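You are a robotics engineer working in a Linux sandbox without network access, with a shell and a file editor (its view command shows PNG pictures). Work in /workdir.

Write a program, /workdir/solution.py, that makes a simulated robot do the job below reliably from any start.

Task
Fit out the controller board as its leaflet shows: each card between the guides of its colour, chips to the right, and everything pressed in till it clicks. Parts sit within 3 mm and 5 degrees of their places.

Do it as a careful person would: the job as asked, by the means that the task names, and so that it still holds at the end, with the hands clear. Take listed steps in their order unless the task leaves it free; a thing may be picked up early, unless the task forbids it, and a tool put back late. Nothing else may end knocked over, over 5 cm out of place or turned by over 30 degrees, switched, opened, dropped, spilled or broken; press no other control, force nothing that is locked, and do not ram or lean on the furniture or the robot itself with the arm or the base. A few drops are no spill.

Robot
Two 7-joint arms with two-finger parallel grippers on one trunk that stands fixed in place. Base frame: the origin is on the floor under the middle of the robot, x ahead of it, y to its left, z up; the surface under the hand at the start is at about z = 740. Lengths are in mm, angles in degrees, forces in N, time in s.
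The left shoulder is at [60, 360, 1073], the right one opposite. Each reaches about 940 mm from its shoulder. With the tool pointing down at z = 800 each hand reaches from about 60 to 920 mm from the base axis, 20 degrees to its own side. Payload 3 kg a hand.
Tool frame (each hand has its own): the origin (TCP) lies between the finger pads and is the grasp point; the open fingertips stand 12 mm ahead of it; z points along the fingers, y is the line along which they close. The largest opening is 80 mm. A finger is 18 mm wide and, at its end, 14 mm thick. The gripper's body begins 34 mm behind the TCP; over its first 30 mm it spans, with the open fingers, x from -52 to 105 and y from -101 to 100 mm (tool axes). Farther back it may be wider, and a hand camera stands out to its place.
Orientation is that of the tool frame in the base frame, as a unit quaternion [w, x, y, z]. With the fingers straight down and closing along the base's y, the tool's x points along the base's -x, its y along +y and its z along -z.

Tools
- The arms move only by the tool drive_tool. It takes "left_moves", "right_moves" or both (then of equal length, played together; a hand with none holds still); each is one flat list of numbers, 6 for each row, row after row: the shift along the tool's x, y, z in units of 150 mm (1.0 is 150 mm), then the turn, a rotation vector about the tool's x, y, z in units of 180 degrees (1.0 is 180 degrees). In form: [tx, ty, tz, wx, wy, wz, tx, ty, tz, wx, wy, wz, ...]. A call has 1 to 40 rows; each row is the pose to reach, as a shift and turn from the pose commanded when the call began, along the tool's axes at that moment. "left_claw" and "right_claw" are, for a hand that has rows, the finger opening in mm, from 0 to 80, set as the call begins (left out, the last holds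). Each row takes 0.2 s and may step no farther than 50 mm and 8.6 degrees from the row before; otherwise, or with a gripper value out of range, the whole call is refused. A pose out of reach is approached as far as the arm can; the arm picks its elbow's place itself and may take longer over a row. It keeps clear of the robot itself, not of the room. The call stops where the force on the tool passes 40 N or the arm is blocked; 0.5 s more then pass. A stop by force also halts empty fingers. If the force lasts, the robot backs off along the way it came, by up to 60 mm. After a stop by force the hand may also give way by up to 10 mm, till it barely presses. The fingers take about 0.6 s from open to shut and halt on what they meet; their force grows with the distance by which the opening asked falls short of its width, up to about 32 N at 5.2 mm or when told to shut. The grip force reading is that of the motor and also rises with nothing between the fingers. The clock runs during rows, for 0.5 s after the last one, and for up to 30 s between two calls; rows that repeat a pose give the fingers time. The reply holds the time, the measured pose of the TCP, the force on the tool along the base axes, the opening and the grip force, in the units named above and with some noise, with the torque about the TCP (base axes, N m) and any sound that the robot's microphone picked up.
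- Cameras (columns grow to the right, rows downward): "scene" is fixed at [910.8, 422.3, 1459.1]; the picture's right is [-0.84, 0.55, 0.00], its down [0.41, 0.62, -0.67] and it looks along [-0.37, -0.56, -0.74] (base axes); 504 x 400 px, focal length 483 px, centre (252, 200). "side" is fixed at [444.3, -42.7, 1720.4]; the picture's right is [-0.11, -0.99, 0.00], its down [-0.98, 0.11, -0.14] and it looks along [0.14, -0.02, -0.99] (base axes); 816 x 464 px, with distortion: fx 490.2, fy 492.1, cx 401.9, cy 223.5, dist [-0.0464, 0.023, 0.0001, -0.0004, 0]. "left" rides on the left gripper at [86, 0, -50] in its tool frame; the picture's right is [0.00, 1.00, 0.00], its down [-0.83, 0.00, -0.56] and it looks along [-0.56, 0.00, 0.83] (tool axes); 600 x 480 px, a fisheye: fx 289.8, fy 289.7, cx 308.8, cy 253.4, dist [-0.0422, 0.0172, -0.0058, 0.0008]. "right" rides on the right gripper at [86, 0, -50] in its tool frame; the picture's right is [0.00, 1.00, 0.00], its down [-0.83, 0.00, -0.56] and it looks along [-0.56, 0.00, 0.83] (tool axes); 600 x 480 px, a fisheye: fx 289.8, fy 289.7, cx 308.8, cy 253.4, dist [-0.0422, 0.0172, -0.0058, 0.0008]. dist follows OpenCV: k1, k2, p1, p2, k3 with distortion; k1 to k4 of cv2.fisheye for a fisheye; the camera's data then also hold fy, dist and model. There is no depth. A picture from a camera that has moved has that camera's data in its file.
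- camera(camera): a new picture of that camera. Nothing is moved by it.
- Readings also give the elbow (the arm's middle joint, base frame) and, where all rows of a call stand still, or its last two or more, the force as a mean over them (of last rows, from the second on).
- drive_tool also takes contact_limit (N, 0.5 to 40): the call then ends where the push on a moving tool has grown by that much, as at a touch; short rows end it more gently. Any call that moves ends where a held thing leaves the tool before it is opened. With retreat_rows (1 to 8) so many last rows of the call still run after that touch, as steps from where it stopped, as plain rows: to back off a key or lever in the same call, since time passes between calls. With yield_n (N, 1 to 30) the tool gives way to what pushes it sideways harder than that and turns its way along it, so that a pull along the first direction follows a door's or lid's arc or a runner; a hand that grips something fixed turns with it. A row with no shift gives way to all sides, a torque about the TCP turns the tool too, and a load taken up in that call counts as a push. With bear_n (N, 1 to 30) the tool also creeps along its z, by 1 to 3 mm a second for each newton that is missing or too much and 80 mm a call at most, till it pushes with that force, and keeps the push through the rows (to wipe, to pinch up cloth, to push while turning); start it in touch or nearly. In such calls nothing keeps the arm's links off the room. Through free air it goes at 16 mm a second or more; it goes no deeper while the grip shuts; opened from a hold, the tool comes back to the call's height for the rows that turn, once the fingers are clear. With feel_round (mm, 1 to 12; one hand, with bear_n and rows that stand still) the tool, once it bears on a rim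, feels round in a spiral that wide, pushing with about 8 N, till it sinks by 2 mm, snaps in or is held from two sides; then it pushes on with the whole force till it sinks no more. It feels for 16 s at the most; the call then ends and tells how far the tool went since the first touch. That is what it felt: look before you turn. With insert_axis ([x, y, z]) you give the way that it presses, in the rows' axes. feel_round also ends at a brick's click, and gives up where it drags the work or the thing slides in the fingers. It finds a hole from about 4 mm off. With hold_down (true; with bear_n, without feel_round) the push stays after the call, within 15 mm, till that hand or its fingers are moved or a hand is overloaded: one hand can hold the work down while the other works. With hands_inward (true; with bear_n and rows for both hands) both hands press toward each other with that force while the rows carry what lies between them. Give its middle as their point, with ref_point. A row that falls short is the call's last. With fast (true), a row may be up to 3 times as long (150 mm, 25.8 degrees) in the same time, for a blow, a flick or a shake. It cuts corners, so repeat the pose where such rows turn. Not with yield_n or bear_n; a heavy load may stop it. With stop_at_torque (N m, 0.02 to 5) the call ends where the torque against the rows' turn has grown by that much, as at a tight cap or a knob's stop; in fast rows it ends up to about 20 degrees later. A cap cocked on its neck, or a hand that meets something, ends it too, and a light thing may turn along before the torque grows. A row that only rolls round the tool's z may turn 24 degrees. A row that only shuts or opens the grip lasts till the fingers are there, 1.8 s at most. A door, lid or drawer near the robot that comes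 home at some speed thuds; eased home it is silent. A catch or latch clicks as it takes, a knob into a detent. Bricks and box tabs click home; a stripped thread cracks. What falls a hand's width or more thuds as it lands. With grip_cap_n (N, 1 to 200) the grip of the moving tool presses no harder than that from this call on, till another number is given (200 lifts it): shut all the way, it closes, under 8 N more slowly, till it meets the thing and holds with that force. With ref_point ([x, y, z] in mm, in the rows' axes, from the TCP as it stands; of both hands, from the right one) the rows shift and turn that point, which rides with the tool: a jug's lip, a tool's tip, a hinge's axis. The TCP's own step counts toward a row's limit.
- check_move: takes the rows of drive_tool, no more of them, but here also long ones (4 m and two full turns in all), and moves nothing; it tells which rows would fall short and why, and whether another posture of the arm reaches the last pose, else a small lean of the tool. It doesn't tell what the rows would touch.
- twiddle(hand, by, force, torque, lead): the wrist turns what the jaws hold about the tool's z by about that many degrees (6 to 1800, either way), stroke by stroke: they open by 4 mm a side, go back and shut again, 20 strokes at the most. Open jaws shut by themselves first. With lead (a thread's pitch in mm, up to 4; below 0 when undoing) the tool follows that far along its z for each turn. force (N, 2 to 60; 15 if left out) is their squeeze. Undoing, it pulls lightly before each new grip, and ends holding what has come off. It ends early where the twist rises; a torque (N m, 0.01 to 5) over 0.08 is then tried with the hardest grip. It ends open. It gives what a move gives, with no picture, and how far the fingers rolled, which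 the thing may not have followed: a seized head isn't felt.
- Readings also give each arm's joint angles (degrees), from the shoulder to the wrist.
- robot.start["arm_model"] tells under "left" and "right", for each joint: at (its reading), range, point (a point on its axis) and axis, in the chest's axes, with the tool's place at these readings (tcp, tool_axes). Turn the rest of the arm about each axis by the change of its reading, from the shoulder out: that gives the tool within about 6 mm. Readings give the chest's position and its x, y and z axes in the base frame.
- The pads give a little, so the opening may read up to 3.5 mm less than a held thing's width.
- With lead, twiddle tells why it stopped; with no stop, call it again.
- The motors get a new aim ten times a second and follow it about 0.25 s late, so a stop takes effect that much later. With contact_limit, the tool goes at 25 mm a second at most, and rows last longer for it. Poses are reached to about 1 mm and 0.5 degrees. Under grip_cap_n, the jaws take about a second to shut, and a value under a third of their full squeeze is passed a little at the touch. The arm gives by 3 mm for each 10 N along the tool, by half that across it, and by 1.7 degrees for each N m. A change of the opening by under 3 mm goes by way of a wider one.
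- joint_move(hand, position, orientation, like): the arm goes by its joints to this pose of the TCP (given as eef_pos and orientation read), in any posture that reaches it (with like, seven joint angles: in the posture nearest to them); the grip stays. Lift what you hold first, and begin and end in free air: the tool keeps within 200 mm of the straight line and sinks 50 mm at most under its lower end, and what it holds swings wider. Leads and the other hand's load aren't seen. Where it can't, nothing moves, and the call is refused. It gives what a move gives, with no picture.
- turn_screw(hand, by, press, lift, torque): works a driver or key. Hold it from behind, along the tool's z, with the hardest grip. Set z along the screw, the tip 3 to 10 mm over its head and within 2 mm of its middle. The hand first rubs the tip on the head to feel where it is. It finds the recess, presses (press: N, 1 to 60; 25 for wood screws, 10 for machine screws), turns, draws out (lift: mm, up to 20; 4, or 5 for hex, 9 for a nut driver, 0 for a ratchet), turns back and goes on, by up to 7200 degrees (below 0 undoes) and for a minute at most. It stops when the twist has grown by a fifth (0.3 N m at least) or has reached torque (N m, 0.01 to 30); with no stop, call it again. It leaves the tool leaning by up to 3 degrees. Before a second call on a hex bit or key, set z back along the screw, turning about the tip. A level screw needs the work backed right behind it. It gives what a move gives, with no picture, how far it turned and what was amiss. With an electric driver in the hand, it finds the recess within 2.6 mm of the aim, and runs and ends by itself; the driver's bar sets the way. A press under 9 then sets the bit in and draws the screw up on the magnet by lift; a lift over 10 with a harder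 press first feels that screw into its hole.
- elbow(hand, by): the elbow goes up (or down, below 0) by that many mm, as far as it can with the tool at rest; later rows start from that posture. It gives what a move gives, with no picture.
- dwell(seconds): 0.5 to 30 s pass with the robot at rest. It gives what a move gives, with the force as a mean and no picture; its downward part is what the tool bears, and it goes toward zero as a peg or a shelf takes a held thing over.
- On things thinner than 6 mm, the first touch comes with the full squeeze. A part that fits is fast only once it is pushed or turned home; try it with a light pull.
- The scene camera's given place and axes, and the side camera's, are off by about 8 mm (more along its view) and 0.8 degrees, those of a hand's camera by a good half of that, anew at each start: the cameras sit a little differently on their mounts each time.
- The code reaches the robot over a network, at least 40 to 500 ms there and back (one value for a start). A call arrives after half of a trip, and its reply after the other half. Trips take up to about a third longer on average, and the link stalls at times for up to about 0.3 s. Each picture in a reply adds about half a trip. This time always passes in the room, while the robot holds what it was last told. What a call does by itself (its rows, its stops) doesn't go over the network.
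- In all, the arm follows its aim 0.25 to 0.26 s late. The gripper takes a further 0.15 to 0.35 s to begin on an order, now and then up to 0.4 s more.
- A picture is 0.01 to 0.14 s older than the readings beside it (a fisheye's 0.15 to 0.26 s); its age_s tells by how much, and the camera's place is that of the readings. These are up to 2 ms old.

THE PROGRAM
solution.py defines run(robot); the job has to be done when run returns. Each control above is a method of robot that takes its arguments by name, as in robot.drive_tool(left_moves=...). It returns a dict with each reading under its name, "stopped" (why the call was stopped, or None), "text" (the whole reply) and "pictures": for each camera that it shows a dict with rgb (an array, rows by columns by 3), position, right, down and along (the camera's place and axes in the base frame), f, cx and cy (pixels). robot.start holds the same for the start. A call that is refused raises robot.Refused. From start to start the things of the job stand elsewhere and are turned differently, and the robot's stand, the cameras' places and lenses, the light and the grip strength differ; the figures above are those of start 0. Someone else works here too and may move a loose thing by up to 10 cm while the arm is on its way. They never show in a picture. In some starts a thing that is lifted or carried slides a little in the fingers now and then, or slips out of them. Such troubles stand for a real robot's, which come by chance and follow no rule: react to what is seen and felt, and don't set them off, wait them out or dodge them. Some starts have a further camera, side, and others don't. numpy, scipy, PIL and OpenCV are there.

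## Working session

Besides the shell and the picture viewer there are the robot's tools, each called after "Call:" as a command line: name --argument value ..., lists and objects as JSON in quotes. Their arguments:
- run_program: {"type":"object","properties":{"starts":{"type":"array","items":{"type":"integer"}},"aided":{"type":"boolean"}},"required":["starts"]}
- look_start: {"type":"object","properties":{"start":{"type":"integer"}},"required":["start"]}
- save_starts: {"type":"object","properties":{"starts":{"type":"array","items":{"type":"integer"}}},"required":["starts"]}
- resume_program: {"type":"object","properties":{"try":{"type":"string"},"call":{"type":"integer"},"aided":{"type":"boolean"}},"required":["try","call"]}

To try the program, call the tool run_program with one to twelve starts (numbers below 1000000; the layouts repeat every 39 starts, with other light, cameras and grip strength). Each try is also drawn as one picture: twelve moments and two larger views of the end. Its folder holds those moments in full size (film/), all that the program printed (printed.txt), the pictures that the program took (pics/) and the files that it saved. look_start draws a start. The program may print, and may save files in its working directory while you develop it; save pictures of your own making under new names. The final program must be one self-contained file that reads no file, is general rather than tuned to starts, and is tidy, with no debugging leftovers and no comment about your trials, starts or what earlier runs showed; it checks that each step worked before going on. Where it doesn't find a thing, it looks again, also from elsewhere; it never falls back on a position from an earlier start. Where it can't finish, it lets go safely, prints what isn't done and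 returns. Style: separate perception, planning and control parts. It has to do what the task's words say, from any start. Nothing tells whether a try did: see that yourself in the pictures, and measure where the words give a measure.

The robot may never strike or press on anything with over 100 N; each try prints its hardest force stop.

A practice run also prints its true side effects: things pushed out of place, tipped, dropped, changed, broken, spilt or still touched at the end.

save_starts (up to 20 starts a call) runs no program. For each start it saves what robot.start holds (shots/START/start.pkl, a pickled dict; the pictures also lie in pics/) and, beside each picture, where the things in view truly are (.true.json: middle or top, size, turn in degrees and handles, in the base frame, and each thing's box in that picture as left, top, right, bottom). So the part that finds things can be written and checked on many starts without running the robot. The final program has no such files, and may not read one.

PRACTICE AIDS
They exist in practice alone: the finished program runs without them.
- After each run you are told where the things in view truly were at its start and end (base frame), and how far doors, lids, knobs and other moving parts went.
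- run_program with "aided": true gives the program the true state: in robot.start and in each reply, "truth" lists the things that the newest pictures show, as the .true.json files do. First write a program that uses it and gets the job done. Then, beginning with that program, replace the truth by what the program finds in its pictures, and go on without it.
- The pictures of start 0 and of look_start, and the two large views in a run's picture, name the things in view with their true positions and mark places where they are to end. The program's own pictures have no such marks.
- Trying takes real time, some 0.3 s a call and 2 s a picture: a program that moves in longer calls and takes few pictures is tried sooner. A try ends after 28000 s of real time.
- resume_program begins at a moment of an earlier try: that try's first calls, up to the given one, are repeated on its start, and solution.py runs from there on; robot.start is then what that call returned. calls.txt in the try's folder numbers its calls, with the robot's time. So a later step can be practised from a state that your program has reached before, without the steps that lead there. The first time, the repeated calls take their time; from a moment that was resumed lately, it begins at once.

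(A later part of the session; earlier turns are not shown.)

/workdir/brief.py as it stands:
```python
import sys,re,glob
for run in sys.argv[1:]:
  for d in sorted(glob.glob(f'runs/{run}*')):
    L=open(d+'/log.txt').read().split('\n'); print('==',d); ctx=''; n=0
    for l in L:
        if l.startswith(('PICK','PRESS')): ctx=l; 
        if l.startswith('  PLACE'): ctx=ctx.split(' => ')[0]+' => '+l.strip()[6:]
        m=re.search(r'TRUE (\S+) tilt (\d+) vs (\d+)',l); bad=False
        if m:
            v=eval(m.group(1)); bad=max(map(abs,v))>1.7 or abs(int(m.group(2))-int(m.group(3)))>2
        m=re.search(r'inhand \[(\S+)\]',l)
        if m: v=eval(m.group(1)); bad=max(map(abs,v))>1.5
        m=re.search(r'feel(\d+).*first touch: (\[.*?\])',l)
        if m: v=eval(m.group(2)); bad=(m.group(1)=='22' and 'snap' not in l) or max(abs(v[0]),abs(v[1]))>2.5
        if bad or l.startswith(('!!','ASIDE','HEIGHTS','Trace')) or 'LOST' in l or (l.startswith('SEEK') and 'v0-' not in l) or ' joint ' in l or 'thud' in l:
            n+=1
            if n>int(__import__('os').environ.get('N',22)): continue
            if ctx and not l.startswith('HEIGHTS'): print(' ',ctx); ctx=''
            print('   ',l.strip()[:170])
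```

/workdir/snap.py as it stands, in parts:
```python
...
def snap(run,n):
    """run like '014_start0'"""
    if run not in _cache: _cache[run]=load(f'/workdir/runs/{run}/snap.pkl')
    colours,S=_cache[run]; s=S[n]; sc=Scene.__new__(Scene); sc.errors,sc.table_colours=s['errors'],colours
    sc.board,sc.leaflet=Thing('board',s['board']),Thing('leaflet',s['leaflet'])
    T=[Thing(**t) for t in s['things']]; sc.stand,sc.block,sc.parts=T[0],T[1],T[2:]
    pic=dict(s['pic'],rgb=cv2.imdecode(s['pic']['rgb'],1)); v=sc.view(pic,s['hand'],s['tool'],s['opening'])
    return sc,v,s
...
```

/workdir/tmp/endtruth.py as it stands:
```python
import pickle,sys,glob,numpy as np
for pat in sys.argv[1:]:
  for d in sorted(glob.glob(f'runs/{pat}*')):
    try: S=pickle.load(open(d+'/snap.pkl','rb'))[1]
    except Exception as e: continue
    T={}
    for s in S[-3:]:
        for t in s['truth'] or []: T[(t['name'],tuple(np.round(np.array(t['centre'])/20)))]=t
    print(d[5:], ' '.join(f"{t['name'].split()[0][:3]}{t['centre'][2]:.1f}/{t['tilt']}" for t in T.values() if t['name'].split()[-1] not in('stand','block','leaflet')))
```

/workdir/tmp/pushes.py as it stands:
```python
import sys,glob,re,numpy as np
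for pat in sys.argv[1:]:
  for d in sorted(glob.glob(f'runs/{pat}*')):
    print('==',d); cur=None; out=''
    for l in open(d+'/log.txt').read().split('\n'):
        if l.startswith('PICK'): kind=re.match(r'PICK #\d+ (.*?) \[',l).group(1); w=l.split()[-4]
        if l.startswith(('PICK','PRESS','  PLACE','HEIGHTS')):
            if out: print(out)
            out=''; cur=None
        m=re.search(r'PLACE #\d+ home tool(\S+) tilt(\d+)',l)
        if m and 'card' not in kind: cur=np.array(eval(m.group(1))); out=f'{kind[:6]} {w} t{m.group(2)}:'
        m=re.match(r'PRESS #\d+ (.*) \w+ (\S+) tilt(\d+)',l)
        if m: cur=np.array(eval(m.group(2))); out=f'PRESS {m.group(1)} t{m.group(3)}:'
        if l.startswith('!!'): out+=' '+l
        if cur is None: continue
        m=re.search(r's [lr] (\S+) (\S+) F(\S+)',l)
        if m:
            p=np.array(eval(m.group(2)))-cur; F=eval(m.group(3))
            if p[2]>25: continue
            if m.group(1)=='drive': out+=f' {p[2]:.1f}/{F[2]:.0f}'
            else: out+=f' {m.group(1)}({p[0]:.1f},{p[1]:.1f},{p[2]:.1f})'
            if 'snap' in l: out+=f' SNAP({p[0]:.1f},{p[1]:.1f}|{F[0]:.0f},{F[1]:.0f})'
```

```bash
cd /workdir; python tmp/endtruth.py 030 | cut -c1-13,68-; python tmp/pushes.py 030 | grep -E '^==|feel|!!' | cut -c1-230 | grep -v '^ !!' | head -60
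```

```text
030_start593  rel777.0/1 bla770.0/1 rel777.0/2 bla771.0/0 gre774.0/0 ora774.0/1 cap776.0/0 mem770.0/0
030_start595  rel777.0/0 bla770.0/0 rel777.0/0 bla770.0/0 gre775.0/0 ora775.0/0 cap776.0/1 mem770.0/0
030_start598  rel777.0/1 bla771.0/0 rel777.0/1 bla770.0/1 gre774.0/0 ora774.0/0 cap776.0/2 mem770.0/0
030_start602  rel777.0/2 bla770.0/0 rel777.0/1 bla771.0/0 gre775.0/0 ora774.0/1 cap776.0/0 mem770.0/0
030_start604  rel777.0/0 bla770.0/0 rel778.0/1 bla771.0/1 gre775.0/1 ora774.0/1 cap777.0/0 mem770.0/0
030_start606  rel777.0/1 bla770.0/0 rel777.0/0 bla770.0/1 gre775.0/4 ora774.0/0 cap777.0/0 mem770.0/0
030_start607  rel778.0/2 bla770.0/1 rel777.0/1 bla771.0/1 gre774.0/0 ora775.0/0 cap776.0/0 mem770.0/0
030_start612  rel778.0/2 bla770.0/0 rel777.0/0 bla770.0/0 gre775.0/0 ora774.0/0 cap776.0/0 mem770.0/0
030_start613  rel777.0/0 bla770.0/0 rel777.0/1 bla770.0/0 gre774.0/0 ora774.0/0 cap776.0/0 mem770.0/0
030_start615  rel777.0/0 bla771.0/3 rel777.0/0 bla771.0/0 gre774.0/0 ora774.0/0 cap776.0/0 mem770.0/0
030_start620  rel777.0/0 bla770.0/1 rel777.0/1 bla770.0/0 gre774.0/0 ora774.0/0 cap776.0/0 mem770.0/0
030_start623  rel777.0/0 bla771.0/0 rel777.0/1 bla771.0/1 gre774.0/0 ora774.0/0 cap776.0/0 mem770.0/0
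== runs/030_start593
relay w28 t10: !! #182 the right arm was stopped on its way
relay w28 t60: !! #224 the right arm refused a move: it found no way there; nothing moved !! halving [-3.,56.2,-1.3,73.1,-3.3,20.8,7.3] [-4.4,47.9,12.1,68.3,55.,71.,71.3] grope3(-0.4,0.5,7.9) 7.5/4 6.6/6 5.4/7 4.7/9 4.1/13 1.2/11 
orange w21 t5: !! #409 the right arm was stopped on its way
== runs/030_start595
== runs/030_start598
capaci w30 t5: grope3(0.5,-0.1,10.0) 9.9/4 9.9/8 9.8/10 9.7/15 9.5/17 9.6/0 feel22/3(0.6,-0.6,-0.4) SNAP(0.6,-0.6|-1,0) -0.4/-0
== runs/030_start602
== runs/030_start604
== runs/030_start606
orange w14 t5: !! #472 the right arm was stopped on its way
orange w21 t40: !! #543 the right arm has no free way
orange w21 t40: !! #567 the right arm has no free way
orange w21 t5: !! #617 the right arm was stopped on its way
== runs/030_start607
== runs/030_start612
capaci w30 t35: grope3(-0.8,0.5,9.8) 9.8/3 9.8/7 9.7/10 9.5/13 9.4/18 9.0/3 feel22/3(0.6,1.3,-0.2) SNAP(0.6,1.3|0,0) -0.7/-1
== runs/030_start613
PRESS fuse t15: !! #339 something is no longer where it was
== runs/030_start615
== runs/030_start620
== runs/030_start623
```

```bash
cd /workdir && N=40 python brief.py 030_start606 030_start613 030_start595 030_start593 | cut -c1-200
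```

```text
== runs/030_start606
  PICK #68 red card [554.4,-37.,821.4] right w13 open22 tilt3 cost7.7
    !! #78 the red card has left the fingers
    SEEK v17-20 [('red card', '[555.7,-34.4,821.4] up1.00')] lost []
  PICK #92 red card [555.7,-34.4,821.4] right w44 open58 tilt3 cost8.5
    !! #103 the red card is caught on something
    SEEK v22-25 [('red card', '[555.8,-37.2,821.4] up1.00')] lost []
  PICK #136 yellow card [553.3,107.,821.4] right w13 open22 tilt3 cost7.9 => #148 home tool[737.6,-36.1,840.2] tilt0 rel19
    !! #152 the yellow card has left the fingers
    SEEK v30-33 [('yellow card', '[738.2,-37.1,831.9] up1.00')] lost []
  PICK #461 orange plug [534.5,-340.5,759.5] right w14 open28 tilt5 cost5.0 => #471 home tool[665.4,-208.1,783.4] tilt5 rel23
    #472 720s r joint [663.2,-211.9,878.6] F[-0.7,0.7,-0.1] w0.2 heard: thud the held thing left the tool; the commanded pose i
    !! #472 the right arm was stopped on its way
    SEEK v61-64 [('orange plug', '[625.7,-239.4,751.8] up0.22')] lost []
  PICK #487 orange plug [625.7,-239.4,751.8] right w21 open30 tilt29 cost17.3
    !! #496 the fingers did not close on the orange plug as expected
    SEEK v66-69 [('orange plug', '[624.2,-223.9,747.6] up-0.10')] lost []
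  PICK #511 orange plug [624.2,-223.9,747.6] right w38 open52 tilt7 cost21.5 => #522 table tool[377.8,7.1,758.6] tilt5 rel52
    v71 TRUE [0.2,0.7,0.4] tilt 83 vs 90
  PICK #531 orange plug [380.,10.,747.] right w21 open35 tilt50 cost12.1 => #543 home tool[653.6,-207.3,780.9] tilt40 rel35
    !! #543 the right arm has no free way
  PICK #555 orange plug [420.,-140.,747.] right w21 open35 tilt50 cost16.1 => #567 home tool[654.7,-207.3,781.] tilt40 rel35
    !! #567 the right arm has no free way
  PICK #578 orange plug [420.,-140.,747.] right w21 open35 tilt30 cost14.7 => #592 table tool[380.,19.3,770.] tilt60 rel35
    v77 TRUE [-1.7,-0.1,2.] tilt 1 vs 0
    v78 TRUE [-3.4,-0.1,2.8] tilt 3 vs 0
  PICK #604 orange plug [380.,10.,759.5] right w21 open35 tilt5 cost4.9 => #616 home tool[664.9,-207.3,781.9] tilt5 rel35
    #617 940s r joint [657.7,-197.5,876.7] F[0.1,-0.3,-0.4] w0.1 heard: thud the held thing left the tool; the commanded pose i
    !! #617 the right arm was stopped on its way
    SEEK v80-93 [('orange plug', '[600.2,-121.,759.5] up1.00')] lost []
  PICK #692 green plug [883.8,-397.7,759.5] right w14 open28 tilt35 cost10.5 => #703 home tool[665.3,-153.7,786.] tilt35 rel20
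    v97 TRUE [1.8,-0.4,1.4] tilt 5 vs 0
    HEIGHTS v98 [-0.1,-0.3,0.2,-0.1,0.1,0.4,0.1,0.8,1.3,0.3,0.4,0.,1.4]
== runs/030_start613
  PICK #288 fuse [490.5,20.,744.5] right w29 open43 tilt30 cost20.3 => #299 slot tool[675.4,-242.3,771.2] tilt60 rel43
    #310 544s r feel3/3 [674.5,-237.3,770.9] F[-4.,0.2,4.3] w28.1 first touch: [-0.4, 5.9, 0.0]
  PRESS #335 fuse right [817.2,-103.5,798.9] tilt15
    v41 LOST ['fuse']
    !! #339 something is no longer where it was
    SEEK v42-55 [('fuse', '[815.1,-129.7,762.5] up1.00')] lost []
  PICK #384 fuse [815.1,-129.7,762.5] right w29 open35 tilt4 cost17.0 => #395 loosely tool[814.4,-104.,798.6] tilt5 rel35
    v57 TRUE [0.4,0.4,-10.2] tilt 179 vs 0
    !! #406 the fuse did not go in
    ASIDE
    SEEK v58-61 [('fuse', '[519.7,-136.7,750.] up-1.00')] lost []
  PICK #482 fuse [721.3,-153.9,745.7] right ROUGH open41 tilt0 cost14.7
    !! #489 the fingers met something beside the fuse
    SEEK v69-72 [('fuse', '[721.4,-153.6,744.5] up-0.00')] lost []
  PICK #503 fuse [721.4,-153.6,744.5] right ROUGH open47 tilt12 cost17.5
    ASIDE
    SEEK v74-77 [('fuse', '[521.5,-127.4,744.5] up-0.00')] lost []
    HEIGHTS v87 [0.2,-0.3,0.2,-0.4,-0.,-0.8,0.1,0.2,0.,-0.6,-0.3,-0.7,0.1]
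== runs/030_start595
  PICK #106 green card [570.1,38.6,820.9] right w13 open27 tilt3 cost5.9
    !! #117 the green card is caught on something
    SEEK v21-24 [('green card', '[569.9,38.9,821.4] up1.00')] lost []
    HEIGHTS v55 [-0.4,-0.7,-0.,-0.4,-0.1,-0.2,-0.1,0.6,0.1,0.3,0.3,0.8,0.7]
== runs/030_start593
  PICK #171 relay [842.4,-318.3,767.5] right w28 open42 tilt10 cost4.7 => #181 home tool[812.9,-155.3,789.3] tilt10 rel42
    #182 288s r joint [830.6,-221.7,882.5] F[-1.,0.3,0.6] w0.0 the held thing left the tool; the commanded pose i
    !! #182 the right arm was stopped on its way
    SEEK v27-30 [('relay', '[911.1,-414.2,754.] up-0.00')] lost []
  PICK #196 relay [911.1,-414.2,754.] right ROUGH open36 tilt48 cost5.0
    !! #197 the right arm has no free way
  PICK #197 relay [911.1,-414.2,754.] right ROUGH open37 tilt36 cost5.7
    v31 LOST ['relay']
    !! #201 something is no longer where it was
    SEEK v32-35 [('relay', '[913.9,-419.7,750.5] up0.00')] lost []
  PICK #213 relay [913.9,-419.7,750.5] right w28 open42 tilt30 cost9.5 => #224 home tool[812.9,-160.,801.4] tilt60 rel42
    !! #224 the right arm refused a move: it found no way there; nothing moved
    !! halving [-3.,56.2,-1.3,73.1,-3.3,20.8,7.3] [-4.4,47.9,12.1,68.3,55.,71.,71.3]
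  PICK #325 fuse [557.3,-95.3,744.5] right w29 open43 tilt0 cost24.3 => #336 table tool[400.5,159.7,752.3] tilt0 rel43
    v47 TRUE [0.4,-0.1,2.2] tilt 89 vs 90
  PICK #396 orange plug [500.5,-95.8,759.5] right w21 open35 tilt5 cost4.8 => #407 home tool[713.,-158.1,780.] tilt5 rel35
    #409 653s r joint [712.8,-158.6,875.] F[0.2,-0.2,-0.7] w0.0 heard: thud the held thing left the tool; the commanded pose i
    !! #409 the right arm was stopped on its way
    SEEK v54-57 [('orange plug', '[671.5,-137.4,759.5] up1.00')] lost []
    HEIGHTS v62 [-0.2,-0.6,0.,-1.,-0.2,-0.8,0.1,0.1,0.,0.3,-0.5,-0.5,-0.6]
```

```bash
cd /workdir && awk '/^PICK #288/{p=1} /^PICK #384/{p=0} p' runs/030_start613/log.txt | cut -c1-190; echo; awk '/^PICK #531/{p=1} /^PICK #555/{p=0} p' runs/030_start606/log.txt | cut -c1-190; awk '/^PICK #692/{p=1} p' runs/030_start606/log.txt | cut -c1-190
```

```text
PICK #288 fuse [490.5,20.,744.5] right w29 open43 tilt30 cost20.3
    #289 496s r drive [491.4,20.,862.] F[0.2,-0.8,0.] w42.9 
    v36 track fuse [-0.1,0.3,-0.] [-0.,0.2,-0.] g0.66
    #295 504s r grope4 [494.1,15.2,755.4] F[-0.1,-0.5,-0.1] w42.9 
    #296 505s r drive [494.1,15.2,755.5] F[0.7,-0.1,-0.1] w28.1 
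    #297 507s r grope2.5 [493.9,16.5,783.8] F[-0.4,-0.5,-0.1] w28.1 
  PLACE #299 slot tool[675.4,-242.3,771.2] tilt60 rel43
    v37 TRUE [0.,0.4,-0.2] tilt 0 vs 0
    v37 inhand [0.,0.,0.]
    v37 track block [-0.7,0.1,-0.] [-0.,-0.,0.2] g0.91
    v38 TRUE [-0.,0.1,0.2] tilt 0 vs 0
    v38 inhand [0.7,0.,1.2]
    #309 526s r grope2.5 [674.6,-243.,779.6] F[0.8,-0.3,-0.1] w28.1 the force on the tool changed by as much as was as
    #310 544s r feel3/3 [674.5,-237.3,770.9] F[-4.,0.2,4.3] w28.1 first touch: [-0.4, 5.9, 0.0] 
    #311 546s r drive [674.3,-237.3,770.8] F[-0.3,-0.4,0.] w42.8 
PICK #313 fuse [674.9,-231.2,765.] right w9 open23 tilt30 cost10.5
    #314 551s r drive [674.5,-237.2,874.8] F[0.4,-0.4,0.7] w23.0 
    v39 track fuse [-0.9,4.7,-0.] [-0.,0.,1.7] g0.87
    #319 558s r grope4 [682.4,-225.9,777.6] F[-0.8,0.,-0.8] w23.0 
    #320 559s r drive [682.3,-225.9,777.6] F[0.4,0.6,1.3] w8.2 
    #322 563s r grope2.5 [682.1,-225.7,805.6] F[-0.1,0.,-0.2] w8.2 
  PLACE #324 loosely tool[806.1,-108.3,795.1] tilt30 rel18
    v40 TRUE [0.6,-0.5,-0.4] tilt 1 vs 0
    #332 578s r grope2.5 [806.1,-108.2,795.9] F[-1.5,-0.3,-0.9] w8.2 the force on the tool changed by as much as was as
    #333 579s r drive [806.1,-108.1,796.] F[0.8,0.,0.2] w18.3 
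PRESS #335 fuse right [817.2,-103.5,798.9] tilt15
    #336 583s r drive [806.4,-107.7,864.8] F[0.3,0.8,-0.5] w0.0 
    v41 track fuse [11.4,5.5,-0.] [-0.,-0.,33.1] g-1.00
    v41 LOST ['fuse']
!! #339 something is no longer where it was
SEEK v42-55 [('fuse', '[815.1,-129.7,762.5] up1.00')] lost []

PICK #531 orange plug [380.,10.,747.] right w21 open35 tilt50 cost12.1
    #532 814s r drive [377.8,7.7,863.] F[0.9,0.4,0.3] w35.5 
    v72 track orange plug [-1.,1.2,0.] [0.,0.8,0.] g0.72
    #539 822s r grope4 [374.1,15.4,758.8] F[1.4,0.,0.5] w35.5 
    #540 824s r drive [374.1,15.4,758.8] F[0.5,-0.4,0.6] w20.2 
    #541 826s r grope2.5 [374.4,16.,786.7] F[0.3,-1.,-0.2] w20.2 
  PLACE #543 home tool[653.6,-207.3,780.9] tilt40 rel35
!! #543 the right arm has no free way
  PLACE #544 table tool[424.5,-144.5,758.8] tilt50 rel35
    v73 TRUE [-0.5,0.2,-0.9] tilt 90 vs 90
    #551 845s r grope2.5 [424.8,-144.1,758.9] F[0.3,-0.8,-0.4] w20.2 the force on the tool changed by as much as was as
    #552 846s r drive [424.8,-144.1,758.9] F[0.1,-0.1,0.] w35.0 
PICK #692 green plug [883.8,-397.7,759.5] right w14 open28 tilt35 cost10.5
    #693 1045s r drive [665.,-208.,861.9] F[0.8,0.2,0.3] w28.2 
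    v96 track green plug [-0.2,-0.7,-0.] [0.,-0.,1.] g0.79
    #699 1054s r grope4 [879.4,-398.7,770.8] F[0.1,-0.3,-0.2] w28.2 
    #700 1055s r drive [879.2,-398.9,771.] F[0.3,-0.5,0.3] w13.4 
    #701 1058s r grope2.5 [880.,-398.5,799.4] F[-0.4,-0.6,-0.3] w13.4 
  PLACE #703 home tool[665.3,-153.7,786.] tilt35 rel20
    v97 TRUE [1.8,-0.4,1.4] tilt 5 vs 0
    #709 1067s r grope3 [665.3,-152.9,796.] F[-0.6,1.5,-0.1] w13.4 the force on the tool changed by as much as was as
    #710 1068s r drive [665.2,-152.9,796.] F[0.7,1.6,4.] w13.4 
    #711 1069s r drive [665.3,-152.2,795.1] F[-2.3,0.5,7.6] w13.4 
    #712 1069s r drive [664.9,-152.2,793.4] F[0.2,1.5,7.7] w13.4 
    #713 1070s r drive [665.,-152.,792.6] F[-3.4,0.7,11.2] w13.4 
    #714 1071s r drive [665.1,-152.4,789.5] F[-3.4,3.1,11.5] w13.4 heard: snap 
    #715 1072s r drive [665.,-152.3,789.5] F[1.7,2.6,-2.4] w13.4 
    #716 1073s r drive [665.1,-152.4,789.5] F[0.3,0.2,0.] w20.4 
HEIGHTS v98 [-0.1,-0.3,0.2,-0.1,0.1,0.4,0.1,0.8,1.3,0.3,0.4,0.,1.4]
```

```bash
cd /workdir && cat src/g_scene.py; cat snap.py t_v.py
```

```text
@dataclass(eq=False)
class Thing:
    """A thing and what is known of it. Its pose is None while it is lost or in a hand."""
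    kind: str
    pose: np.ndarray = None
    last_seen: np.ndarray = None
    held: bool = False
    step: int = None
    seated: bool = False

    @property
    def shape(self):
        return SHAPES[self.kind]

    @property
    def place(self):
        return carry(self.pose, self.shape.body)

    def lose(self, place=None):
        self.last_seen = self.place if place is None else place
        self.pose, self.held, self.step, self.seated = None, False, None, False


class Scene:
    """All that the robot knows of the bench."""

    def __init__(self, start):
        self.errors = np.zeros((2, 6))
        self.first_views = [View(picture, name, read_pose(start, name) if name in HANDS else None, 80)
                            for name, picture in start["pictures"].items()]
        self.table_colours = {view.camera: view.table_colour for view in self.first_views}
        self.board, self.leaflet, self.block, self.stand = map(Thing, ("board", "leaflet", "block", "stand"))
        self.parts = [Thing(kind) for kind, _ in STEPS]

    def view(self, picture, hand, tool, opening):
        view = View(picture, hand, tool, opening, self.table_colours[hand])
        view.pose = nudged(view.stated, self.errors[HANDS.index(hand)])
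        return view

    def loose(self):
        """The things that may move, those that are easiest to tell apart first."""
        return [self.stand, self.block] + sorted(self.parts, key=lambda part: part.kind == "relay")

    def lost(self):
        return [thing for thing in self.loose() if thing.pose is None and not thing.held]

    def socket(self, step):
        return self.board.pose @ STEPS[step][1]

    def slots(self, kind):
        """The stand or block that can hold such a part upright, and the part's poses in its slots."""
        if "card" in kind and self.stand.pose is not None:
            chips_right = yawed((0, 0, 0), 0 if self.stand.pose[1, 1] > 0 else 180)
            return self.stand, [frame((0, y, SLOT_FLOOR)) @ chips_right @ CARD_LEAN for y in STAND_SLOTS]
        if kind == "fuse" and self.block.pose is not None:
            return self.block, [frame((0, y, SLOT_FLOOR)) for y in BLOCK_SLOTS]
        return None, []

    def holder_of(self, kind, pose):
        """The stand or block in whose slot such a part stands, or None."""
        holder = self.slots(kind)[0]
        upright = holder and pose[2, 2] > 0.9 and abs(pose[2, 1]) < 0.2
        return holder if upright and holder.shape.solids.at(holder.pose).contains(pose[:3, 3]) else None

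    def on_board(self, part):
        return (np.abs(carry(inverse(self.board.pose), part.place)) < self.board.shape.half)[:2].all()

    def surroundings(self):
        """The walls of the corner that the bench stands in, and the next workplace on the left."""
        if self.board.pose is None:
            return [box("unknown", (400, 2000), (0, 300), (1050, 0)).at(frame(TABLE * EZ))]
        solids = [box("unknown", (2000, 400), (0, 1300), (0, -745)), box("unknown", (400, 2000), (0, 1300), (520, 0)),
                  box("unknown", (800, 400), (0, 60), (0, 660)), box("unknown", (800, 2000), (0, 0.2), (-840, 0)),
                  box("unknown", (200, 600), (0, 297), (100, 620)).at(frame(90 * EX) @ LEAFLET_LEAN)]
        if self.leaflet.pose is None:
            solids.append(box("unknown", (2, 700), (0, 297)).at(frame(90 * EX) @ LEAFLET_LEAN))
        return [group.at(frame(self.board.pose[:3, 3])) for group in solids]

    def solids(self, *without):
        things = [self.board, self.leaflet] + self.loose()
        return self.surroundings() + [thing.shape.solids.at(thing.pose) for thing in things
                                      if thing.pose is not None and thing not in without]

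    def guess_board(self, views):
        for view in views:
            view.paint([], anew=True)
        poses = frame(grid(np.arange(500, 1000, 25), np.arange(-300, 300, 25), [TABLE]))
        self.board.pose = search(views, SHAPES["board's rim"], poses, np.array([15, 15, 0, 0, 0, 2]))[0]

    def measure_board(self, views):
        """Calibrate the hands' cameras on the board, and place it and its leaflet; tells whether that worked."""
        for reach in (16, 4):
            self.errors, quality = calibrate(views, self.board.pose, reach)
            for view in views:
                view.paint([], anew=True)
            pose = search(views, SHAPES["board's rim"], self.board.pose[None], np.array([8, 8, 0, 0, 0, 2]))[0]
            self.board.pose = refine(views, self.board.shape, pose, [], 5 * ON_TABLE, stages=((4, 4), (3, 0), (2, 0)))
        for view in views:
            view.paint([self.board.shape.solids.at(self.board.pose)])
        poses = self.board.pose @ frame(grid(np.arange(85, 160, 8), np.arange(-150, 200, 20), [0]))
        self.leaflet.pose = search(views, SHAPES["leaflet's foot"], poses, np.array([4, 12, 0, 0, 0, 1.5]))[0]
        gain = agreement(views, self.board.shape, self.board.pose, self.surroundings())[0]
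        return quality > 0.4 and gain > 0.3

    def seek(self, views, nearby=False):
        """Find the lost things in the views, all over the bench or only near where they were."""
        self.confirm(views)
        for view in views:
            view.paint(self.solids(), anew=True)
        found = []
        for thing in self.lost():
            corners = self.board.pose[:2, 3] + [(-440, -540), (270, 440)]
            if nearby and thing.last_seen is not None:
                corners = np.clip(thing.last_seen[:2] + [[-170], [170]], *corners)
            thing.pose = self.find_in_slots(views, thing)
            if thing.pose is None:
                thing.pose = self.find(views, thing, *corners)
            if thing.pose is not None:
                found.append(thing)
                for view in views:
                    view.paint([thing.shape.solids.at(thing.pose)])
        for thing in found:
            self.measure(nearest_views(views, thing.place + 15 * EZ) or views, thing)
            self.note_socket(thing)

    def confirm(self, views):
        """Measure again what the views show well, and lose what is no longer there."""
        for thing in self.loose():
            if thing.pose is None or thing.seated:
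                continue
            close = [view for view in views if np.linalg.norm(thing.place - view.eye) < 340]
            gain, area = agreement(close, thing.shape, thing.pose, self.solids(thing))
            if area > thing.shape.shadow:
                self.measure(close, thing) if gain > 0.15 else thing.lose()

    def find_in_slots(self, views, thing):
        """The pose of a part that stands in a slot, straight or askew, or None."""
        holder, slots = self.slots(thing.kind)
        if not slots:
            return None
        views, others, shape = nearest_views(views, holder.place + 80 * EZ), self.solids(), thing.shape
        slots = holder.pose @ np.array(slots)
        support = votes(views, shape.colour, carry(slots, shape.body + grid((-8, 0, 8), (-3, 3), [4]))) if views else 0
        if np.max(support) < 0.2:
            return None
        pose = search(views, shape, slots[None, support.mean(1).argmax()], np.array([2, 2, 0, 0, 0, 0]), rounds=3)[0]
        straight = refine(views, shape, pose, others, 2 * IN_SLOT)
        askew = polish(views, shape, search(views, shape, pose[None], np.array([4, 4, 4, 8, 8, 3]))[0], others)
        pose, gain, _ = best_of(views, shape, [straight, askew], others, (1.3, askew[2, 2] < 0.99))
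        return pose if gain > (0.25 if holder is self.stand else 0.6) else None

    def find(self, views, thing, low, high):
        """The best fit at the places whose colour suggests the thing, or None."""
        layers = [(TABLE + 4, TABLE + 38), (TABLE + 38, TABLE + 66), (TABLE + 70, TABLE + 95)]
        others, best, most = self.solids(), None, 0.1
        for bottom, top in layers:
            for place in candidates(views, thing.shape, (*low, bottom), (*high, top)):
                pose, gain, area = fit_at(views, thing.shape, place, others)
                worth = gain ** 2 * area / thing.shape.shadow
                if gain > 0.3 and worth > most and not join(others).contains(carry(pose, thing.shape.body)):
                    best, most = pose, worth
                    if gain > 0.45 and worth > 0.8:
                        return best
        return best

    def measure(self, views, thing):
        """Refine a thing's pose now that its neighbours are known; a card may turn out to face the other way."""
        shape, others, sigma = thing.shape, self.solids(thing), 2 * freedom(thing.shape, thing.pose)
        poses = [thing.pose, thing.pose @ yawed((0, 0, 0), 180)][:1 + ("card" in thing.kind)]
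        poses = [refine(views, shape, pose, others, sigma, stages=((4, 3), (2, 0), (2, 0))) for pose in poses]
        thing.pose = best_of(views, shape, poses, others, [1.03, 1][:len(poses)])[0]

    def note_socket(self, thing):
        """Mark a part that stands in a socket of its kind."""
        for step, (kind, _) in enumerate(STEPS):
            offs = difference(self.socket(step), thing.pose @ thing.shape.spins)
            within = np.abs(offs) < [3, 3, min(thing.shape.entry - 1, 20), 8, 8, 10]
            if kind == thing.kind and within.all(1).any():
                thing.step = step

    def review(self, view, target=None):
        """Refine the target, and lose what the view doesn't show in its place; tells whether all is there.

        A holder may have moved together with the parts in its slots, so these are lost together.
        """
        gone = []
        for thing in self.loose():
            if thing.pose is None or thing.seated or np.linalg.norm(thing.place - view.eye) > 330:
                continue
            pose, gain, area = thing.pose, *agreement([view], thing.shape, thing.pose, self.solids(thing))
            if thing is target and area > 40:
                pose, gain = self.track(view, thing)
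            in_full = view.lens.shows(view.project(carry(pose, thing.shape.corners))).all()
            if (gain < -0.05 and area > 40) if thing is target else (gain < -0.1 and area > 150 and in_full):
                gone.append(thing)
            thing.pose = pose
        holders = {thing: self.holder_of(thing.kind, thing.pose) for thing in self.loose() if thing.pose is not None}
        doubtful = gone + [holders[thing] for thing in gone]
        for thing, holder in holders.items():
            if thing in doubtful or (holder and holder in doubtful):
                thing.lose()
        return not gone

    def track(self, view, thing):
        """A thing's pose in one view, and its gain, which is -1 if it has clearly moved."""
        shape, others, sigma = thing.shape, self.solids(thing), freedom(thing.shape, thing.pose)
        view.paint(others, anew=True)
        moved = search([view], shape, thing.pose[None], np.array([5, 5, 0, 0, 0, 6 * (shape.turns < 3)]))[0]
        poses = [refine([view], shape, pose, others, sigma, stages=((3, 3), (2, 0), (2, 0)))
                 for pose in (thing.pose, moved)]
        pose, gain, _ = best_of([view], shape, poses, others, (1.1, 1))
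        return pose, gain if np.linalg.norm(carry(pose, shape.body) - thing.place) < 5 else -1

    def slide(self, view, shape, tool, grip, first_down):
        """How far a held part has slid sideways of the plumb line, along the tool's axes.

        It slides with gravity, as that pulled when the part was taken or as it pulls now.
        """
        edges, down = Edges(view, shape, tool @ inverse(grip), self.solids(), 28), -tool[2, :3]
        if not edges.enough:
            return np.zeros(3)
        amounts, rates = grid(*[np.arange(0, 8.5, 0.35)] * 2), edges.rates(tool).T
        slides = amounts @ [first_down, down] * [1, 0, 1]
        play = grid((-0.4, 0, 0.4), (-0.5, 0, 0.5), (-0.4, 0, 0.4), [0], (-1.5, 0, 1.5), [0]) @ rates
        support = np.max([edges.support(slides @ rates[:3] + offsets) for offsets in play], 0)
        best = slides[(support - 0.15 * amounts.sum(1) - 0.5 * (amounts > 0).sum(1)).argmax()]
        return (best - best @ down * down) * [1, 0, 1]

    def rules_out(self, view, shape, pose):
        """Whether the view clearly shows that a held part is not in this pose."""
        gain, area = agreement([view], shape, pose, self.solids())
        return gain < -0.2 and area > 150

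    def heights(self, views):
        """How far each part in a socket stands above its place; NaN where the views show that it isn't there."""
        heights = {}
        for part in [part for part in self.parts if part.step is not None]:
            shape, others, socket = part.shape, self.solids(part), self.socket(part.step)
            poses = [refine(views, shape, shifted(socket, rise * EZ), others, 0.3 * IN_SLOT + [0, 0, 3, 0, 0, 0])
                     for rise in (0, 7)]
            pose, gain, _ = best_of(views, shape, poses, others, (1.02, 1))
            heights[part] = np.nan if gain < -0.1 else pose[2, 3] - socket[2, 3]
        return heights
from data import *
_cache={}
def snap(run,n):
    """run like '014_start0'"""
    if run not in _cache: _cache[run]=load(f'/workdir/runs/{run}/snap.pkl')
    colours,S=_cache[run]; s=S[n]; sc=Scene.__new__(Scene); sc.errors,sc.table_colours=s['errors'],colours
    sc.board,sc.leaflet=Thing('board',s['board']),Thing('leaflet',s['leaflet'])
    T=[Thing(**t) for t in s['things']]; sc.stand,sc.block,sc.parts=T[0],T[1],T[2:]
    pic=dict(s['pic'],rgb=cv2.imdecode(s['pic']['rgb'],1)); v=sc.view(pic,s['hand'],s['tool'],s['opening'])
    return sc,v,s
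def overlay(v,things,box=None,scale=1.0,occl=(),gain=1.0):
    x0,y0,x1,y1=box or (0,0,600,480)
    im=cv2.resize(np.clip(v.rgb[y0:y1,x0:x1,::-1]*130*gain,0,255).astype(np.uint8),None,fx=scale,fy=scale,interpolation=cv2.INTER_CUBIC)
    for (s,p,col) in things:
        E=s.edges; P=carry(p,E[:,:3]); d=P-v.eye; r=np.linalg.norm(d,axis=1); dist,_=v.cast([s.solids.at(p)]+list(occl),d/r[:,None])
        a=np.einsum('ni,ni->n',E[:,6:9]@p[:3,:3].T,d)<0; b=np.einsum('ni,ni->n',E[:,9:12]@p[:3,:3].T,d)<0
        for q in v.project(P[(dist>r-1)&np.where(E[:,13]>0,a^b,a|b)]): cv2.circle(im,tuple(np.clip(((q-[x0,y0]+.5)*scale-.5)*16,-1e6,1e6).astype(int).tolist()),15,col,-1,cv2.LINE_AA,4)
    return im
MAG,YEL,CYA=(255,0,255),(0,255,255),(255,255,0)
if __name__=='__main__':
    ims=[]; lab=[]
    for a in sys.argv[1:]:
        run,ns=a.split(':')
        for n in map(int,ns.split(',')):
            sc,v,s=snap(run,n); lab.append(n)
            if s['kind']:
                sh=SHAPES[s['kind']]; g=None
                th=[(sh,s['tool']@inverse(s['grip']),MAG)]+([(sh,s['tool']@inverse(g),MAG)] if g is not None else [])
                ims.append(overlay(v,th,(160,120,460,480),1.0))
            else: ims.append(overlay(v,[(t.shape,t.pose,MAG) for t in sc.loose() if t.pose is not None],occl=sc.solids()))
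    mont(ims,4 if ims[0].shape[1]<400 else 2,'v/a.png',labels=lab)
from snap import *
def around(run,n,P,r=70,size=300,things=True,gain=1.2):
    sc,v,s=snap(run,n); q=v.project(np.array(P,float)).astype(int); x,y=np.clip(q-r,0,[600-2*r,480-2*r])
    T=[(t.shape,t.pose,MAG) for t in sc.loose() if t.pose is not None] if things else []
    if s['kind']: T.append((SHAPES[s['kind']],s['tool']@inverse(s['grip']),YEL))
    return overlay(v,T,(x,y,x+2*r,y+2*r),size/2/r,occl=sc.solids(),gain=gain)
if __name__=='__main__':
    ims=[];lab=[]
    for a in sys.argv[1:]:
        run,ns,P=a.split(':'); P=eval(P)
        for n in eval(f'[{ns}]'): ims.append(around(run,n,P[:3],*P[3:])); lab.append(n)
    mont(ims,4,'v/a.png',labels=lab)
```

```bash
cd /workdir && python - <<'EOF'
from snap import *
for n in (40,41,42,50,57):
    sc,v,s=snap('030_start613',n)
    print(n,[(t['centre'],t['yaw'],t['tilt']) for t in s['truth'] if 'fuse' in t['name']])
EOF
python t_v.py 030_start613:40,41,43,44,46,47,48,49:814,-115,770,70; sed -n '324,336p' runs/030_start613/calls.txt
```

```text
40 [([815.0, -108.0, 866.0], -90.0, 1), ([719.0, -149.0, 746.0], 0.0, 88)]
41 [([815.0, -129.0, 767.0], 92.0, 180), ([719.0, -149.0, 746.0], 0.0, 88)]
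42 [([815.0, -129.0, 767.0], 92.0, 180), ([719.0, -149.0, 746.0], 0.0, 88)]
50 [([815.0, -129.0, 767.0], 92.0, 180), ([719.0, -149.0, 746.0], 0.0, 88)]
57 [([815.0, -109.0, 875.0], -90.0, 179), ([719.0, -149.0, 746.0], 0.0, 88)]
324 565.0 s joint_move
325 566.2 s joint_move
326 568.9 s joint_move
327 571.6 s joint_move
328 572.8 s dwell
329 573.0 s camera
330 574.3 s joint_move
331 575.3 s joint_move
332 578.0 s drive_tool
333 579.4 s drive_tool
334 580.5 s joint_move
335 581.5 s joint_move
336 583.3 s drive_tool
```

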